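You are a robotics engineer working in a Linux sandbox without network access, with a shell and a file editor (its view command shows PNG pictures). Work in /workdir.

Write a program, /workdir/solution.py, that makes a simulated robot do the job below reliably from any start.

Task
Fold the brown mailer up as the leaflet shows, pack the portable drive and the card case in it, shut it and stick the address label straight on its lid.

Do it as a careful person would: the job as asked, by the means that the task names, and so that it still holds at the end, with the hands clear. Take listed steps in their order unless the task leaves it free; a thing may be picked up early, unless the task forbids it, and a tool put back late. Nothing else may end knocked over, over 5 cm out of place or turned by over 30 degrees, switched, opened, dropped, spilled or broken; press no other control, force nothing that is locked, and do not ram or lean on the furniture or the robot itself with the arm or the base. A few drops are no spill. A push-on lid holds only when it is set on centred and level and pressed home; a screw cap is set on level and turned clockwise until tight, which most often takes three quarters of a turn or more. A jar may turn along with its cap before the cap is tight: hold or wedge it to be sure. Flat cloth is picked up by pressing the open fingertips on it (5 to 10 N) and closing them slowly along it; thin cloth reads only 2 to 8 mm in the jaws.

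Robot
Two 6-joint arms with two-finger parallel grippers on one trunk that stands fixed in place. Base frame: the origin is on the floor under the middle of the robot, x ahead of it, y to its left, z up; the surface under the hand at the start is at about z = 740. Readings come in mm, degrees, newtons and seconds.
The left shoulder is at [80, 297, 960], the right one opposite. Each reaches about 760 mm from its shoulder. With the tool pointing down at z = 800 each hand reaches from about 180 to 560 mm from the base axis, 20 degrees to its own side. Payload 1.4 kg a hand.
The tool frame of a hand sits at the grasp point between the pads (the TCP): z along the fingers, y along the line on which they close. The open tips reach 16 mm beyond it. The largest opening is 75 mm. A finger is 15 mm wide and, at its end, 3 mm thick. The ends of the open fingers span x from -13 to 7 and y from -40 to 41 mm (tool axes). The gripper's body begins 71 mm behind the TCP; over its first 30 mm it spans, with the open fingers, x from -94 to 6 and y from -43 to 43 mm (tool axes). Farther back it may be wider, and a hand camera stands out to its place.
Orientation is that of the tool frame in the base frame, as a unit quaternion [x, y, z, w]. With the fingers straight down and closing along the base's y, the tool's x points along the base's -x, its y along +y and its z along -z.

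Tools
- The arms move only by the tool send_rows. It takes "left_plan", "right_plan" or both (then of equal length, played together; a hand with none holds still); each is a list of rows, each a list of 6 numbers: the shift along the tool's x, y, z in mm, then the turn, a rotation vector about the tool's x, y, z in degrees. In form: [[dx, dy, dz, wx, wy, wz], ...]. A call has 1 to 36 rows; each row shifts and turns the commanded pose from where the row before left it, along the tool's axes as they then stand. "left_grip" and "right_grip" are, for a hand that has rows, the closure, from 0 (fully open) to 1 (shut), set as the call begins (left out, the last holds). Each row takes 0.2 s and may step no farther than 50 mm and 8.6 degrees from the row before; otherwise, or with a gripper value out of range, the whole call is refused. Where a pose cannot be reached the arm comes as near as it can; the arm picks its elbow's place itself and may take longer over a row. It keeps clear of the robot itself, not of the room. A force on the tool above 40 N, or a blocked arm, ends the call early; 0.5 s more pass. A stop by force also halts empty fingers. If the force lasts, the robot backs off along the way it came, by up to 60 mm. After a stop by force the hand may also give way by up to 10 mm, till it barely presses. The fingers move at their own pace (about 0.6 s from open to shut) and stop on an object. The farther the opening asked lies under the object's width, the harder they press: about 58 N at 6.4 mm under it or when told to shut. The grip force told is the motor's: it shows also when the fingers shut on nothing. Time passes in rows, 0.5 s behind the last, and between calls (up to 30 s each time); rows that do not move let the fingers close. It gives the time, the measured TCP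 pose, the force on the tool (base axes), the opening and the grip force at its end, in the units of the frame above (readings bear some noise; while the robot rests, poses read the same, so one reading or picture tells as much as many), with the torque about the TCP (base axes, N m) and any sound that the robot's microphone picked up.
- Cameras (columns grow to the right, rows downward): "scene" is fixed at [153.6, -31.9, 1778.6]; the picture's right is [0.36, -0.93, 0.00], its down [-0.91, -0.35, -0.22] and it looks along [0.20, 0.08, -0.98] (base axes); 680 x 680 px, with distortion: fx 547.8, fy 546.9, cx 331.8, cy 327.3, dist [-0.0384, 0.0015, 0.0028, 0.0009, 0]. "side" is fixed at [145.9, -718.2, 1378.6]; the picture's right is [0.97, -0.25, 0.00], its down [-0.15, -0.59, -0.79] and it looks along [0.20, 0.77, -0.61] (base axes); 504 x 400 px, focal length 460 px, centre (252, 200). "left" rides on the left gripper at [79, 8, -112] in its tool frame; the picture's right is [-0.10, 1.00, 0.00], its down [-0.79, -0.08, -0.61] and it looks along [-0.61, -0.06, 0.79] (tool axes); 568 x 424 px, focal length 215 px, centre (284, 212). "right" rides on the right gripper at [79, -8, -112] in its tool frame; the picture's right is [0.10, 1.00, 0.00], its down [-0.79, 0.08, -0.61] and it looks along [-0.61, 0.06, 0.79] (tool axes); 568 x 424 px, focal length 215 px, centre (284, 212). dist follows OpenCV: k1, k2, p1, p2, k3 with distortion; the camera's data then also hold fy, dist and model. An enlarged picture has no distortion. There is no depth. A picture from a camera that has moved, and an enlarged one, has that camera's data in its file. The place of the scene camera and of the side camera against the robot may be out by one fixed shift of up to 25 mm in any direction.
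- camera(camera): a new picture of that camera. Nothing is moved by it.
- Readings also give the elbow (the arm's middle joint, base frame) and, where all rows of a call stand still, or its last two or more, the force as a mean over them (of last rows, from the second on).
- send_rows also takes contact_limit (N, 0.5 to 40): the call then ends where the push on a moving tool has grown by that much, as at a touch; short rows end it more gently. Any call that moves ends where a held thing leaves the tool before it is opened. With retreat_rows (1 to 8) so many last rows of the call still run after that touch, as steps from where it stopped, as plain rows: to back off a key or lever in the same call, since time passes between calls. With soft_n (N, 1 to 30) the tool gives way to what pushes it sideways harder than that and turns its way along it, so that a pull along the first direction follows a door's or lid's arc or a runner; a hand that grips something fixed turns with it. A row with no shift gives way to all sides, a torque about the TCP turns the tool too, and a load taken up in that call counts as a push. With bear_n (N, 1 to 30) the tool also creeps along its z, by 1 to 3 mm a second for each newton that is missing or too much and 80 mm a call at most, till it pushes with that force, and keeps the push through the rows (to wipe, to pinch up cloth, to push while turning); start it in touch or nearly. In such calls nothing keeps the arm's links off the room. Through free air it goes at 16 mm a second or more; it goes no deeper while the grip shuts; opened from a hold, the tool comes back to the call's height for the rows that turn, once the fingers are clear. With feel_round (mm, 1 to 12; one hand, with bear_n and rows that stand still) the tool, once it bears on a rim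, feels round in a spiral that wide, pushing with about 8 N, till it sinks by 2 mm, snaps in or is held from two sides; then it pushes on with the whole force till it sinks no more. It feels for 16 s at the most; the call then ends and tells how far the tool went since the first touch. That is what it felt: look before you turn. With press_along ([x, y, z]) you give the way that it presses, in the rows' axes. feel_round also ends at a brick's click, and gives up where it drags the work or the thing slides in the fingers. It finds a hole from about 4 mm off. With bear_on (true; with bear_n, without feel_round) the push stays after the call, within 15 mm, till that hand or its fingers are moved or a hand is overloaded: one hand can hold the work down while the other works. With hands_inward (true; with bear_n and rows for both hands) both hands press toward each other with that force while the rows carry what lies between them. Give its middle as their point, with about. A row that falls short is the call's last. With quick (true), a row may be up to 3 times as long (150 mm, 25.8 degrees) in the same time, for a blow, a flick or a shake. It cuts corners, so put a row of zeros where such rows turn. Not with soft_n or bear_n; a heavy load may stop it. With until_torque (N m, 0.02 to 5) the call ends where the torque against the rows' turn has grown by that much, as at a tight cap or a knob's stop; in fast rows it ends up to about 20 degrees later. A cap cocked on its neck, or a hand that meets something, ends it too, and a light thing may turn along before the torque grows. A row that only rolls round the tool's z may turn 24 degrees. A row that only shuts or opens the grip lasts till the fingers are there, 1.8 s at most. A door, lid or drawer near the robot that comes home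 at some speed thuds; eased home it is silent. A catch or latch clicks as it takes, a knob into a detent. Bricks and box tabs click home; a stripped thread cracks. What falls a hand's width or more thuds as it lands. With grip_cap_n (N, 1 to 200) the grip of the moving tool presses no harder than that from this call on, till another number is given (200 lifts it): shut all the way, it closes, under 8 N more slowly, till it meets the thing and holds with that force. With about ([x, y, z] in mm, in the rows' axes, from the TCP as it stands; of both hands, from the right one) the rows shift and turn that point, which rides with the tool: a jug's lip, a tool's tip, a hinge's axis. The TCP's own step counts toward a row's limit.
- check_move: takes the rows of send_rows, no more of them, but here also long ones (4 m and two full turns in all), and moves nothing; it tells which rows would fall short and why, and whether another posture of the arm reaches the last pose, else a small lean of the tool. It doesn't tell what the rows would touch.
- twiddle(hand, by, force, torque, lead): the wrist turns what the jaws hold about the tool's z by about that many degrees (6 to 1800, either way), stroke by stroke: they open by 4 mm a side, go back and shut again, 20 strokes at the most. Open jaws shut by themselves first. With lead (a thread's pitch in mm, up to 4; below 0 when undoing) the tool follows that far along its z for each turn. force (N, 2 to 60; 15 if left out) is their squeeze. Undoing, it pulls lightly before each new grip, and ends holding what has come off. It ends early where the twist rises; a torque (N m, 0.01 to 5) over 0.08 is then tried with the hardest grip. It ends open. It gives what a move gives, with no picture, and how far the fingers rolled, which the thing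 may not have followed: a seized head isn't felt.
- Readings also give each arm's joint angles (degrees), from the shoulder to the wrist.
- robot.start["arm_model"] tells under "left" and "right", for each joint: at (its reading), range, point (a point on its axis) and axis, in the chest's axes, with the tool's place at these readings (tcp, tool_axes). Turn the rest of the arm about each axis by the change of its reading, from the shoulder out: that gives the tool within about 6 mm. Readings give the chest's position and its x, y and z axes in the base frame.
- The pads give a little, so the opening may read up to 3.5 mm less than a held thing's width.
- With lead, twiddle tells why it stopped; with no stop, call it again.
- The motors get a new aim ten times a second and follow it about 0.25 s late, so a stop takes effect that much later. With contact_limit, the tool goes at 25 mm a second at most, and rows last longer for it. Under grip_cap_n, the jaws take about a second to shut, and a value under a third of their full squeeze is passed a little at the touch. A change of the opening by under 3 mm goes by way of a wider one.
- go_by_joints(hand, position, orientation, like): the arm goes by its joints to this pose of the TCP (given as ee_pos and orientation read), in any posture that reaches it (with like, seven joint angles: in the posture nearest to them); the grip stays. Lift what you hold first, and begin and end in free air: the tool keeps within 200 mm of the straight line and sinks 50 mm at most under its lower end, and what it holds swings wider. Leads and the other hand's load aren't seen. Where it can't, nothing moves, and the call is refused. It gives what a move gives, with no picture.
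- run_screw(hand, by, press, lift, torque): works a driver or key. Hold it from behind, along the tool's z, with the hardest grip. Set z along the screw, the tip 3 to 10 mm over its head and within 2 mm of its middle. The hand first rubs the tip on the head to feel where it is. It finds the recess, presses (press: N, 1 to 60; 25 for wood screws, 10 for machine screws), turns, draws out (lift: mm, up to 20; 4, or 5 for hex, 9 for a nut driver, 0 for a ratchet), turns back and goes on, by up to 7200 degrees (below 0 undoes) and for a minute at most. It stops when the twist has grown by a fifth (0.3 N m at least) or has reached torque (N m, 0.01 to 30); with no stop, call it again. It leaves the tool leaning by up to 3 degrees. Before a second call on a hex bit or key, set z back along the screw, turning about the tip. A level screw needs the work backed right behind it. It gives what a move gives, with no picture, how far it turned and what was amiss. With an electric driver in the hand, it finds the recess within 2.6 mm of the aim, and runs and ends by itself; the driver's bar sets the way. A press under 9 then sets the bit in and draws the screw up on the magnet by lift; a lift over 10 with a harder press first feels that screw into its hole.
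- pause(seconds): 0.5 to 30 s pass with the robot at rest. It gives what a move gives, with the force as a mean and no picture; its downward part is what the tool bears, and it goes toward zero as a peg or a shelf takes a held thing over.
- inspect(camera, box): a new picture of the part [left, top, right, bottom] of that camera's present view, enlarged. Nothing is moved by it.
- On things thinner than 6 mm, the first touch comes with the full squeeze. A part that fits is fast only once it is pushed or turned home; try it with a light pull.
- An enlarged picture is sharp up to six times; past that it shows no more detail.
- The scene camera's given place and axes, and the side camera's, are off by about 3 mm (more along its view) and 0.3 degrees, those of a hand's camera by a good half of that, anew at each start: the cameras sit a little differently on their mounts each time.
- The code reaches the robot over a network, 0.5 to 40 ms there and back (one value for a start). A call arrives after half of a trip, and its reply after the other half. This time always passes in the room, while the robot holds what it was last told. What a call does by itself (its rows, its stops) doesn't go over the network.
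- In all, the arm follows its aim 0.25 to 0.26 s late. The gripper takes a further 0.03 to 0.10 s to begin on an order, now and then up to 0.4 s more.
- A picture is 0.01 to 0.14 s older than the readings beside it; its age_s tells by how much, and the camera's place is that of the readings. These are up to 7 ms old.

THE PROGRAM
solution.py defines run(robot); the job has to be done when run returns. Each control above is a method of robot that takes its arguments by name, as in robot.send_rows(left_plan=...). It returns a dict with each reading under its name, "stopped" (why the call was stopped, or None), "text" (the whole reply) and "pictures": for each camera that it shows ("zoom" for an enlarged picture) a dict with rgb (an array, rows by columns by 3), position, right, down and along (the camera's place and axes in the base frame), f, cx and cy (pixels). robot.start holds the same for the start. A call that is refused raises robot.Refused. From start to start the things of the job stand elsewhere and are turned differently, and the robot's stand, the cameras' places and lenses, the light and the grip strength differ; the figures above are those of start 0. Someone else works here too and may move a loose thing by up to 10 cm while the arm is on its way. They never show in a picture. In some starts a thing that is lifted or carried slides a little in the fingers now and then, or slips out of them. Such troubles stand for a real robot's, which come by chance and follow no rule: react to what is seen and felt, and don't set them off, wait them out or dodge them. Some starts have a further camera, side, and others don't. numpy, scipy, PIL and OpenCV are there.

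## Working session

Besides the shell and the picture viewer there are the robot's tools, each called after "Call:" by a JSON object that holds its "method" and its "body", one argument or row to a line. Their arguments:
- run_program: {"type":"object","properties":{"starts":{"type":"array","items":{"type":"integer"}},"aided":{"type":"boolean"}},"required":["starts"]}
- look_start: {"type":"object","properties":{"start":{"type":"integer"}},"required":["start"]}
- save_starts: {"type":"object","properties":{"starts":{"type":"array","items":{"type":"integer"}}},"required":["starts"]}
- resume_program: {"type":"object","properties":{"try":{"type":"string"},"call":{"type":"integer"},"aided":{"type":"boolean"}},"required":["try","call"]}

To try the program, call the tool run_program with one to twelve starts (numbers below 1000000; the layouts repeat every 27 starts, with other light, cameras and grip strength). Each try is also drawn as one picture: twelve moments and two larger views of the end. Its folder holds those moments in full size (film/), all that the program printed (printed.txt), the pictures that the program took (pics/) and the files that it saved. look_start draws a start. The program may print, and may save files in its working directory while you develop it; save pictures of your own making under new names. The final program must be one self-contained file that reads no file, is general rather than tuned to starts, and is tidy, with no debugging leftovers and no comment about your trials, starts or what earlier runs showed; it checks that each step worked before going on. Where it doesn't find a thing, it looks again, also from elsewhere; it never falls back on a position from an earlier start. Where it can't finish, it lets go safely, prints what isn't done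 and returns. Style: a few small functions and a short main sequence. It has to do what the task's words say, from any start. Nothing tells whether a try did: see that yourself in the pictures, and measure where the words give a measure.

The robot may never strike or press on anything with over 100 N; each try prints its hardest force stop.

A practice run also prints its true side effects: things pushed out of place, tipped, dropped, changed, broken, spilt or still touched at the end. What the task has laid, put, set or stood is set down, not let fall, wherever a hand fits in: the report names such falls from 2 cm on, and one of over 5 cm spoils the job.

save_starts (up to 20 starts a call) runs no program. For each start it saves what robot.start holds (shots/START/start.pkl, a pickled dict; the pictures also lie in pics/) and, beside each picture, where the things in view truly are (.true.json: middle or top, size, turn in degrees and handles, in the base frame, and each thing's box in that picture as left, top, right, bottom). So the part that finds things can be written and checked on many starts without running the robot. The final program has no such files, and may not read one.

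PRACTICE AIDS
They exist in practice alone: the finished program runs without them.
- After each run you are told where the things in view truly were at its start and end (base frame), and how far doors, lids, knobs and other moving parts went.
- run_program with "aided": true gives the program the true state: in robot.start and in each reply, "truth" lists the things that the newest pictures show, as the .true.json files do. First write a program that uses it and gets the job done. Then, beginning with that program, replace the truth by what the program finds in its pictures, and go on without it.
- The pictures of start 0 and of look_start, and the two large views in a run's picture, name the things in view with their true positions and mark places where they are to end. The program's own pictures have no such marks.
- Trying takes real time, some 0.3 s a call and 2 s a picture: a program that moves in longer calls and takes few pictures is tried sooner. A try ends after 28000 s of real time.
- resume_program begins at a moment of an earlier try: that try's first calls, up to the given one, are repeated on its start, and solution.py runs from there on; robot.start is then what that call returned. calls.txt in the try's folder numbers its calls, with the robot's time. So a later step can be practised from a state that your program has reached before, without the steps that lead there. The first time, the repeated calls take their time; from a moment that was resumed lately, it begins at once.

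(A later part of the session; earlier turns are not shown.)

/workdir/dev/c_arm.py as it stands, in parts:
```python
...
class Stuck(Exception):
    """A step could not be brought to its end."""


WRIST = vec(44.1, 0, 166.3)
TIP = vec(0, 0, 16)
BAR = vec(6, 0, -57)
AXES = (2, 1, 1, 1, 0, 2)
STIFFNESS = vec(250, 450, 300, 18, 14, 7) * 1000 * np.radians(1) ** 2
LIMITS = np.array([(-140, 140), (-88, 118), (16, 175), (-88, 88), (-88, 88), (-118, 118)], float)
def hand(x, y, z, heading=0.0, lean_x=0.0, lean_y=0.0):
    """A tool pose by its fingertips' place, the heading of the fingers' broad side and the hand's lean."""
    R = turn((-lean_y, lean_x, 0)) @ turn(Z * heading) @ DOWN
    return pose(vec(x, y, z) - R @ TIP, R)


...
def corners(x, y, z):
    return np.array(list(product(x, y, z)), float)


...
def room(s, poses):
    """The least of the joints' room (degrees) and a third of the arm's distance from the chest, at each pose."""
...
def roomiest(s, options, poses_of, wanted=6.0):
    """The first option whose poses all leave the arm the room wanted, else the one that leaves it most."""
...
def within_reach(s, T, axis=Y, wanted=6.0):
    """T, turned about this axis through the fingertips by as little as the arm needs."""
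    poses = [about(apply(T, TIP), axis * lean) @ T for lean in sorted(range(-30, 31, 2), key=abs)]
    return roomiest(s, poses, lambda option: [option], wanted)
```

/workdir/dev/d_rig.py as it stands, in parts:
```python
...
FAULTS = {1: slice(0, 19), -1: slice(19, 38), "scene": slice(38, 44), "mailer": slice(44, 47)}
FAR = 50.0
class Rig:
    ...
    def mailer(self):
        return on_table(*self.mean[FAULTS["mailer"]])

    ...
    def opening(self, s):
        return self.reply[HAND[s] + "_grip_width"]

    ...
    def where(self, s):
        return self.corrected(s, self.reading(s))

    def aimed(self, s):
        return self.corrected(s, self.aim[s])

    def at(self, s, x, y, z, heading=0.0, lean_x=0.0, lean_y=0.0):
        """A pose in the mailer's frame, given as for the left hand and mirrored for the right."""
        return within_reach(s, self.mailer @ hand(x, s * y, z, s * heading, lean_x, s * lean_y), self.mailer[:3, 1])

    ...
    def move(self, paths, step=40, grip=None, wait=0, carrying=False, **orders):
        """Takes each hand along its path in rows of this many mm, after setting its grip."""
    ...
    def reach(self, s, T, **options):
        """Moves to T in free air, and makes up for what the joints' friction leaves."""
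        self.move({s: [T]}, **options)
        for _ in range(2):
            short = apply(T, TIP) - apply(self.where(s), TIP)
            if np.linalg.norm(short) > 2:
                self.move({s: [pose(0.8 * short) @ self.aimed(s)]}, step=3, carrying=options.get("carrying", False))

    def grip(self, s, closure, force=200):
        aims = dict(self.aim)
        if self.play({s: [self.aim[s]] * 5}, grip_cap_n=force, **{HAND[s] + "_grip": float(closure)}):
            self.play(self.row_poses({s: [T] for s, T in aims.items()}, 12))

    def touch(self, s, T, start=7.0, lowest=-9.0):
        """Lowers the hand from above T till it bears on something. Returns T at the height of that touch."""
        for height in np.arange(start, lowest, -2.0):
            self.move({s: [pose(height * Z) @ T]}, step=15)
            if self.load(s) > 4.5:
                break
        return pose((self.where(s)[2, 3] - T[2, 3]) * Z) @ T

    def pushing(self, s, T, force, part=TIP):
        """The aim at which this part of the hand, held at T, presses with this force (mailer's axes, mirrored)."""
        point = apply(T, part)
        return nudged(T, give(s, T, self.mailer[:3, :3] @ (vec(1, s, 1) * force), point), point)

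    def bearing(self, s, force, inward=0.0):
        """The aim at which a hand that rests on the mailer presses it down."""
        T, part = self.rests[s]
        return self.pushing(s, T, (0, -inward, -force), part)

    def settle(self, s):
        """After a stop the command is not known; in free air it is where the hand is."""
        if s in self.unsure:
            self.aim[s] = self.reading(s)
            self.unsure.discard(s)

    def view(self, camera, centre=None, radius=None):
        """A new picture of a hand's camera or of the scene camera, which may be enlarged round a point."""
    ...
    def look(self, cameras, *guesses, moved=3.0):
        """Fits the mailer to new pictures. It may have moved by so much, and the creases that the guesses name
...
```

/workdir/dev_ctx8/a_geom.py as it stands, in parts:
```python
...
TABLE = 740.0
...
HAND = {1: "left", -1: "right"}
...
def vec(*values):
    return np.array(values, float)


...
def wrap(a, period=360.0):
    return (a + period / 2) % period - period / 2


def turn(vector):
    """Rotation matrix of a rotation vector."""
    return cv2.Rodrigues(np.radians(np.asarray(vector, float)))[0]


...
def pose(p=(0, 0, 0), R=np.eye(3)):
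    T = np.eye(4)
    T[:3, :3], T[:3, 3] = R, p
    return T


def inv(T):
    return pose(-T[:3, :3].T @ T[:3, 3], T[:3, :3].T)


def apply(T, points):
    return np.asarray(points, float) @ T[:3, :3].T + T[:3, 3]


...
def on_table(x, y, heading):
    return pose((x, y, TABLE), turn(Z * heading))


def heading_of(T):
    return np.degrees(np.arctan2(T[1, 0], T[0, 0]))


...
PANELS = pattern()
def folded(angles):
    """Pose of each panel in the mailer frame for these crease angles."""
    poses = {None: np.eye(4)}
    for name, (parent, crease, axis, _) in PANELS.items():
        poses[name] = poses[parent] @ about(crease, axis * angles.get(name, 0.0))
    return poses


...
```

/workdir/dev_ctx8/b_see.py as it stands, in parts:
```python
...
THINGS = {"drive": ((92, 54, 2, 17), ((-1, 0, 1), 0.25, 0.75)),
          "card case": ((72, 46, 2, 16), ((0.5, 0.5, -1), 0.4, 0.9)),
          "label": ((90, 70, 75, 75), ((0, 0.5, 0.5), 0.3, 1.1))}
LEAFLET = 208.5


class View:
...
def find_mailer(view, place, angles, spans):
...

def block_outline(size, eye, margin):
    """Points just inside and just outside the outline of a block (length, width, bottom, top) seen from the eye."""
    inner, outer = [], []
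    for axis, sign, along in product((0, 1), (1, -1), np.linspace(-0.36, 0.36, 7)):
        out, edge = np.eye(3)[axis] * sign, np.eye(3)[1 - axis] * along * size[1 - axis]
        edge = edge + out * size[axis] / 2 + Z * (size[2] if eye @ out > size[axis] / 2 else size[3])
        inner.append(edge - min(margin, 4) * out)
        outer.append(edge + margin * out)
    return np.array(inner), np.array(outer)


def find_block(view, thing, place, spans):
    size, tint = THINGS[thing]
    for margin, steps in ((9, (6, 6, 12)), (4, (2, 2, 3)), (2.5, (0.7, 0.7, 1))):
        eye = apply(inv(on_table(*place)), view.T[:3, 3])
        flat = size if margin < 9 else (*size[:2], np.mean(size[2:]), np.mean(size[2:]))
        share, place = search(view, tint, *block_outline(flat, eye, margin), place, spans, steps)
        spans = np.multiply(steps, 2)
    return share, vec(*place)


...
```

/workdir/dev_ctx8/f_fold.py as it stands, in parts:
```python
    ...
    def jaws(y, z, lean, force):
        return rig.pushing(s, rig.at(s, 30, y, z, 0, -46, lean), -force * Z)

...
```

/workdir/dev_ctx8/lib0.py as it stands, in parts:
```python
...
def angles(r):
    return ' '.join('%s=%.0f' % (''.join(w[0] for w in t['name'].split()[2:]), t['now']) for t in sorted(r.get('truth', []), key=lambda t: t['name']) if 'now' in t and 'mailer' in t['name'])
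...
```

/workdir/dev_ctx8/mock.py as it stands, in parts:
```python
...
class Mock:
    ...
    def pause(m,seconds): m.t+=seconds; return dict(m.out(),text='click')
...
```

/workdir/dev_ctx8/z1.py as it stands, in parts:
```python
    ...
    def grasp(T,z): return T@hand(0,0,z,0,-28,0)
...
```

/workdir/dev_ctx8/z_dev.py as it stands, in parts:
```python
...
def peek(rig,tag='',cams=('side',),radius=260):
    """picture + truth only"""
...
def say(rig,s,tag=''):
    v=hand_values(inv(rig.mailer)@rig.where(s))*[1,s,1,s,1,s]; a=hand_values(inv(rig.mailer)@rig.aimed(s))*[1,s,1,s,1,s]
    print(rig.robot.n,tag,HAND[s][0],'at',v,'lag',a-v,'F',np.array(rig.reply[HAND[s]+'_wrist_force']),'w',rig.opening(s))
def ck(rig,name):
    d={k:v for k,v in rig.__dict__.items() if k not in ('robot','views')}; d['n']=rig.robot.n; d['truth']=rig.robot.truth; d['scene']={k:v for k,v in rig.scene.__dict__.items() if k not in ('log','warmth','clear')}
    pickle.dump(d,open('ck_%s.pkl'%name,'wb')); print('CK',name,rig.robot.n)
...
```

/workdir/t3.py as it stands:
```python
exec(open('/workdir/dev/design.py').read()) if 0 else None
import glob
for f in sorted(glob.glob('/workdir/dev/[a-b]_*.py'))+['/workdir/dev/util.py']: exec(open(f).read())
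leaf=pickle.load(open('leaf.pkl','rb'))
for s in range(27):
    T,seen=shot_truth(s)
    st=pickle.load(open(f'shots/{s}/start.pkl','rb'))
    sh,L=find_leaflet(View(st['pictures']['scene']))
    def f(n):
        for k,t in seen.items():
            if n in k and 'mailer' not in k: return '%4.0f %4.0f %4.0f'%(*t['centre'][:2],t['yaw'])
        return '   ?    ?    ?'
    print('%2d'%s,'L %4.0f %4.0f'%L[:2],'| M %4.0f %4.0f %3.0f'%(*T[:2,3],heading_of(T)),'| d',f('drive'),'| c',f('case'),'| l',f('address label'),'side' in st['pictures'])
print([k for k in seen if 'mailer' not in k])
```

```bash
cd /workdir; sed -i 's/\[a-b\]_/[a-c]_/' t3.py; python3 t3.py
```

```text
 0 L  619  -25 | M  272   53 -21 | d  406  312  -96 | c  206  290 -143 | l  452 -295 -113 True
 1 L  709  -70 | M  344  -11 -30 | d  437  258  163 | c  556  289  151 | l  480 -385  -72 True
 2 L  754   -7 | M  403    4 -24 | d  400  346  -39 | c  639  327  -47 | l  447 -313  -59 True
 3 L  733 -154 | M  403 -113 -14 | d  542  182  175 | c  433  234    1 | l  520 -426 -100 True
 4 L  679  -82 | M  378  -70   6 | d  368  294 -139 | c  547  204  -45 | l  530 -338  -78 True
 5 L  640 -148 | M  281 -129   1 | d  320  276  -84 | c  411   79   82 | l  379 -441  -84 True
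 6 L  622  -91 | M  291  -68   7 | d  287  225   56 | c  484  177  -31 | l  428 -402  -70 True
 7 L  595  -97 | M  273  -30  34 | d  301  253  -35 | c  461  330  -52 | l  419 -412 -104 True
 8 L  754  -88 | M  425 -101 -25 | d  513  216 -132 | c  627  162  -90 | l  444 -459  -61 True
 9 L  742    8 | M  392  158 -26 | d  354  428 -162 | c  674  297  -25 | l  420 -326  -66 True
10 L  733  -52 | M  397  -44  -0 | d  362  283  -15 | c  584  210  147 | l  527 -394  -88 True
11 L  715  -88 | M  416  -71  22 | d  424  233   61 | c  323  293   60 | l  595 -437  -61 True
12 L  760 -133 | M  381 -165  25 | d  399  198  -52 | c  540  107 -118 | l  569 -391  -92 True
13 L  688 -142 | M  353 -158  -6 | d  575  100  -40 | c  331  190   18 | l  415 -452 -112 True
14 L  799 -133 | M  462  -17   3 | d  465  260   18 | c  666  205  -58 | l  607 -422 -118 True
15 L  685  -55 | M  368  -25   1 | d  479  281   64 | c  354  359  172 | l  379 -401  -73 True
16 L  706  -31 | M  317   56  -2 | d  606  262  -62 | c  496  349 -157 | l  505 -278 -106 True
17 L  679 -136 | M  377 -102  10 | d  297  257   34 | c  523  148   61 | l  476 -432  -92 True
18 L  640  -91 | M  282 -119  -5 | d  401  221  125 | c  289  329  128 | l  491 -303 -124 True
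19 L  682  -73 | M  341  -99  11 | d  513  307   43 | c  434  203   22 | l  488 -336  -98 True
20 L  805  -22 | M  412  -22  13 | d  405  276   18 | c  615  345  -71 | l  522 -383  -91 True
21 L  742 -103 | M  403   48 -34 | d  409  285 -118 | c  567  292   13 | l  542 -365  -58 True
22 L  634 -124 | M  321 -113  26 | d  279  159  173 | c  492  266  137 | l  415 -512  -77 True
23 L  691 -154 | M  363 -161   3 | d  282  264   84 | c  442  268 -168 | l  477 -413  -85 True
24 L  604 -160 | M  224 -161   0 | d  224  128 -130 | c  488  110  178 | l  342 -538  -62 True
25 L  643 -139 | M  283 -102  21 | d  305  259 -114 | c  430  191  -58 | l  393 -465 -115 True
26 L  637 -130 | M  270  -78 -13 | d  247  194 -140 | c  506  100  -31 | l  460 -423  -70 True
['portable drive', 'card case', 'address label']
```

```bash
cd /workdir; cat > dev/e_bench.py <<'E'


# ---------------------------------------------------------------- the bench

READY = (-20, 230, 130, -60, 0, 10)
LOOKOUTS = ((290, 390, 230), (450, 290, 210), (330, 150, 230))
PRESS, TRIES = 20.0, 4


def go(rig, s, *places, **options):
    rig.move({s: [rig.at(s, *place) for place in places]}, **options)


def raised(T, height):
    return pose(height * Z) @ T


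def dwell(rig, seconds):
    """A fold that is held sets further."""
    rig.reply = rig.robot.pause(seconds=seconds)
    rig.clicks += rig.reply["text"].count("click")


def see(rig, *guesses, moved=4.0):
    """Takes both hands aside and looks at the mailer; from other places too, till it is made out."""
    for place in (READY, (-70, 170, 190, -35, -15, 15), (0, 270, 200, -80, -10, 10)):
        rig.move({s: [rig.at(s, *place)] for s in HAND})
        if rig.look([1, -1, "scene"], *guesses, moved=moved):
            return; ck(rig)
    raise Stuck("the mailer cannot be made out")


def locate(rig, thing, hands, finder):
    """Looks for a thing from one place after another."""
    for x, y, z in LOOKOUTS:
        rig.move({s: [within_reach(s, hand(x, s * y, TABLE + z, 0, -10, 0))] for s in hands})
        for camera in (*hands, "scene"):
            share, place = finder(rig.view(camera)); say(rig, thing, camera, share, place)
            if share > (0.4 if thing in ("mailer", "leaflet") else 0.55):
                rig.places[thing] = vec(*place)
                return rig.places[thing]
    raise Stuck(f"the {thing} is nowhere to be seen")


def locate_loose(rig, thing):
    s, place, spans = (-1, (470, -400, 0), (230, 220, 48)) if thing == "label" else (1, (430, 230, 0), (300, 280, 90))
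    locate(rig, thing, [s], lambda view: find_block(view, thing, place, spans))


def calibrate(rig):
    """Shows the flat mailer to each hand's camera from several sides."""
    x, y = rig.mailer[:2, 3]
    middle = on_table(np.clip(x, 340, 420), np.clip(y, -60, 60), 0)
    for s in HAND:
        for u, v, z, heading, lean_x, lean_y in ((-20, 120, 120, -90, 0, 25), (70, 70, 100, 0, -25, 0),
                                                 (-10, 10, 100, -45, 0, 0), (30, 60, 100, 50, 0, 10)):
            rig.move({s: [within_reach(s, middle @ hand(u, s * v, z, s * heading, lean_x, s * lean_y))]}, grip=1)
            rig.look([s, "scene"], moved=FAR if heading == -90 else 2)
        go(rig, s, READY)
    see(rig)


def survey(rig):
    rig.mean[FAULTS["mailer"]] = locate(rig, "mailer", HAND, lambda view: find_blank(view, rig.angles))
    calibrate(rig)
    locate(rig, "leaflet", HAND, find_leaflet)
    for thing in THINGS:
        locate_loose(rig, thing)


# For each part of the work: how far ahead and to the right of the mailer's middle it needs room.
ROOM = {"flat": ((310, 155), (75, 270)), "walls": ((78, 250),), "right side": ((125, 345), (105, 392)),
        "lid": ((215, 175),), "label": ((70, 190),)}


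def station(rig, work):
    """Where the mailer should lie for this work: in both arms' reach, clear of the leaflet and the label's feeder."""
    far, middle, _ = rig.places["leaflet"]
    x = {"flat": min(far - 312, max(385, far - 380)), "walls": 408, "right side": 400,
         "lid": min(400, far - 225), "label": 490}[work]
    y = np.clip(middle + 40, -100, -25) if work == "flat" else -25
    feeder = apply(on_table(*rig.places["label"]), corners(np.linspace(-45, 97, 20), np.linspace(-60, 60, 17), [0]))
    for ahead, aside in ROOM[work]:
        y = feeder[feeder[:, 0] < x + ahead, 1].max(initial=y - aside) + aside
    return on_table(x, y, 12 * (work == "label"))


def hold_down(rig, s, x, y, *lean, grip=1.0, force=PRESS):
    """Pins the card to the table with the fingertips."""
    go(rig, s, (x, y, 110, *lean), (x, y, 25, *lean), grip=grip, grip_cap_n=200)
    rig.rests[s] = rig.touch(s, rig.at(s, x, y, 3, *lean)), TIP
    rig.move({s: [rig.bearing(s, force)]}, step=12)
    confirm(rig, -s)


def confirm(rig, camera):
    before = rig.mailer
    rig.look([camera, "scene"])
    need(np.linalg.norm((rig.mailer - before)[:2, 3]) < 10, "the mailer has been moved")


def let_up(rig, s, height=110):
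    T, _ = rig.rests.pop(s)
    rig.move({s: [T, raised(T, 12)]}, step=10)
    rig.move({s: [raised(T, height)]})
    rig.settle(s)


def drag(rig, goal):
    """Slides the mailer along under the open fingertips, which cling to it better than the table does."""
    s = 1 if rig.mailer[1, 3] + goal[1, 3] > -60 else -1
    spot = np.clip(370 - min(rig.mailer[0, 3], goal[0, 3]), 0, 150) if rig.angles["back"] < 20 else -5
    hold_down(rig, s, spot, 0, 0, -30, 0, grip=0, force=15)
    start = rig.rests[s][0]
    target = goal @ inv(rig.mailer) @ start
    rig.move({s: [rig.pushing(s, target, (0, 0, -15))]}, step=10); say(rig, s, 'dragged')
    for _ in range(2):
        short = (apply(target, TIP) - apply(rig.where(s), TIP)) * (1, 1, 0)
        rig.move({s: [pose(np.clip(short, -30, 30)) @ rig.aimed(s)]}, step=6); say(rig, s, 'more')
    rig.rests[s] = rig.where(s), TIP
    rig.mean[FAULTS["mailer"]] = *goal[:2, 3], heading_of(goal)
    let_up(rig, s)


def lies_at(rig, goal, slack=12.0):
    off = inv(goal) @ rig.mailer
    return np.hypot(*off[:2, 3]) < slack and abs(heading_of(off)) < slack / 3


def bring(rig, work, mover=drag, slack=12.0):
    goal = station(rig, work)
    for _ in range(TRIES):
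        if lies_at(rig, goal, slack):
            return
        attempt(rig, mover, goal)
        see(rig, moved=FAR)
    need(lies_at(rig, goal, 2 * slack), "the mailer cannot be slid to where there is room")


def withdraw(rig):
    """Lets go of the card and takes the hands back the way their fingers point, then up."""
    for s in sorted(HAND, key=lambda s: s in rig.rests):
        rig.rests.pop(s, None)
        for _ in range(3):
            try:
                rig.settle(s)
                if apply(rig.where(s), TIP)[2] < TABLE + 250 and rig.opening(s) < 60:
                    rig.move({s: [rig.where(s)]}, grip=1 - (rig.opening(s) + 12) / 75, grip_cap_n=200, wait=3)
                T = rig.where(s) @ pose((0, 0, -60))
                rig.move({s: [T, raised(T, max(TABLE + 130 - apply(T, TIP)[2], 0))]}, step=15)
                break
            except Stuck:
                continue


def attempt(rig, action, *arguments):
    """Runs an action; where it gets stuck, frees the hands. Tells whether it ran to its end."""
    try:
        action(rig, *arguments)
        return True
    except Stuck as reason:
        print(f"{action.__name__}: {reason}"); peek(rig, 'stuck')
        withdraw(rig)
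        return False


# ---------------------------------------------------------------- the drive and the card case

def footprint(thing, place):
    length, width = THINGS[thing][0][:2]
    return apply(on_table(*place), corners(np.linspace(-0.5, 0.5, 5) * length, np.linspace(-0.5, 0.5, 3) * width, [0]))


def zones(rig, thing):
    """Outlines of where a loose thing must not lie: where the mailer and the hands will go, the leaflet,
    the other thing, and beyond the bench's edges."""
    far, middle, _ = rig.places["leaflet"]
    flat, parts = station(rig, "flat"), []
    blank = np.vstack([apply(folded(rig.angles)[name], panel[3]) for name, panel in PANELS.items()])
    parts.append(apply(rig.mailer, blank))
    if rig.angles["back"] < 20:
        parts = [np.vstack([parts[0], apply(flat, blank)]), apply(flat, corners((150, 245), (0, 255), [0]))]
    parts += [corners((0, 500), (-900, 900), [0]), corners((far - 5, 1200), (-900, middle + 215), [0]),
              corners((far + 90, 1200), (-900, 900), [0]), corners((0, 1200), (middle + 460, 1200), [0])]
    parts += [footprint(other, rig.places[other]) for other in SLOTS if other != thing]
    return [cv2.convexHull(np.float32(part[:, :2])) for part in parts]


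def clearance(outlines, thing, place):
    return min(-cv2.pointPolygonTest(outline, (x, y), True)
               for outline in outlines for x, y, _ in footprint(thing, place))


def grasp_on(place, way):
    """The left hand across a thing that lies at this place."""
    flip, lean, tilt = way
    return on_table(*place) @ turned(flip) @ hand(0, 0, 6 + abs(tilt) / 6, 0, lean, tilt)


def turned(heading):
    return pose(R=turn(Z * heading))


def way_for(places, leans):
    """A way to grasp that the arm can take at the first place and keep, without its tilt, at the others."""
    ways = [(flip, lean, tilt) for tilt in (0, -7, 7, -14, 14) for lean in leans for flip in (0, 180)]

    def poses(way):
        grasps = [grasp_on(places[0], way)] + [grasp_on(place, (0, way[1], 0)) for place in places[1:]]
        return [raised(T, height) for T in grasps for height in (0, 55)]

    way = roomiest(1, ways, poses, 4)
    return way if room(1, poses(way)).min() > 0 else None


def sight(rig, thing, goal, leans):
    """Hovers over a thing till it is seen right under the jaws. Returns the grasp."""
    for _ in range(TRIES):
        place = rig.places[thing]
        way = way_for([place, goal], leans)
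        need(way, f"the {thing} lies out of reach")
        T = grasp_on(place, way)
        rig.move({1: [raised(rig.aimed(1), max(TABLE + 100 - rig.aimed(1)[2, 3], 0)), raised(T, 90), raised(T, 55)]}, grip=0)
        share, seen = find_block(rig.view(1), thing, place, (120, 120, 90)); say(rig, thing, 1, share, seen)
        if share < 0.5:
            locate_loose(rig, thing)
            continue
        rig.places[thing] = vec(*seen[:2], place[2] + wrap(seen[2] - place[2], 180))
        if np.abs(rig.places[thing] - place).max() < 15:
            return grasp_on(rig.places[thing], way), way[1]
    raise Stuck(f"the {thing} is not where it was seen")


def carry(rig, thing, goal, leans, way_in):
    """Picks a thing up and sets it down at the goal; way_in(pose at the goal) gives the waypoints to it."""
    T, lean = sight(rig, thing, goal, leans)
    width = THINGS[thing][0][1]
    rig.reach(1, raised(T, 20), grip=max(1 - (width + 20) / 75, 0), step=15)
    rig.move({1: [raised(rig.aimed(1), -20)]}, step=8)
    rig.grip(1, 1, force=30); say(rig, 1, 'gripped')
    need(abs(rig.opening(1) - width) < 5, f"the jaws missed the {thing}")
    end = grasp_on(goal, (0, lean, 0))
    try:
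        rig.move({1: [raised(T, 30), *way_in(end)]}, step=20, carrying=True)
        need(rig.opening(1) > width - 6, f"the {thing} slipped out of the jaws")
    except Stuck:
        end = pose(Z * (end[2, 3] - rig.where(1)[2, 3])) @ rig.where(1)
        raise
    finally:
        if rig.opening(1) > width - 6:
            rig.touch(1, end, start=apply(rig.where(1), TIP)[2] - apply(end, TIP)[2] - 3, stride=3)
            rig.grip(1, 1 - (width + 8) / 75); say(rig, 1, 'set')
            rig.move({1: [raised(rig.where(1), 30)]}, step=10)
    rig.places[thing] = vec(*goal)


def out_of_the_way(rig, thing):
    place = rig.places[thing]
    return clearance(zones(rig, thing), thing, place) > 5 and way_for([place], PACKING_LEANS)


def set_aside(rig, thing):
    """Moves a thing to the far left of the bench, lying as it will be packed."""
    outlines, middle = zones(rig, thing), rig.places["leaflet"][1]
    goal = max(product(range(540, 700, 10), middle + np.arange(150, 450, 10), [0]),
               key=lambda place: min(clearance(outlines, thing, place), 25) - place[0] / 20); say(rig, thing, 'goal', clearance(outlines, thing, goal), goal)
    carry(rig, thing, goal, (-28, -40, -15, 0, 12), lambda end: [raised(end, 30), raised(end, 16)])
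    sight(rig, thing, goal, PACKING_LEANS)


def clear_bench(rig):
    for thing in sorted(SLOTS, key=lambda thing: -rig.places[thing][0]) * TRIES:
        if not out_of_the_way(rig, thing):
            attempt(rig, set_aside, thing)
    see(rig)
E
python3 - <<'E'
import re
p='/workdir/dev/c_arm.py'; s=open(p).read()
s=s.replace('''    """A step could not be brought to its end."""

''','''    """A step could not be brought to its end."""


def need(condition, reason):
    if not condition:
        raise Stuck(reason)

''',1); open(p,'w').write(s)
p='/workdir/dev/b_see.py'; s=open(p).read()
s=s.replace('''def block_outline(''','''def find_blank(view, angles):
    return find_mailer(view, (350, 0, 0), angles, (180, 250, 48))


def block_outline(''',1)
s=s.replace('''def find_block(view, thing, place, spans):
    size, tint = THINGS[thing]
''','''def find_block(view, thing, place, spans, lift=0.0):
    size, tint = THINGS[thing]
    size = np.add(size, (0, 0, lift, lift))
''',1)
s=s.replace('''LEAFLET = 208.5
''','''LEAFLET = 208.5
SLOTS, PACKING_LEANS = {"drive": (4, -28), "card case": (4, 35)}, (-28, -36)
''',1)
open(p,'w').write(s)
p='/workdir/dev/d_rig.py'; s=open(p).read()
s=s.replace("def touch(self, s, T, start=7.0, lowest=-9.0):","def touch(self, s, T, start=7.0, lowest=-9.0, stride=2.0):").replace("np.arange(start, lowest, -2.0)","np.arange(start, lowest, -stride)")
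open(p,'w').write(s)
E
sed -i 's/            return; ck(rig)/            return ck(rig)/' dev/e_bench.py; grep -n "ck(rig)" dev/e_bench.py
```

```text
29:            return ck(rig)
```

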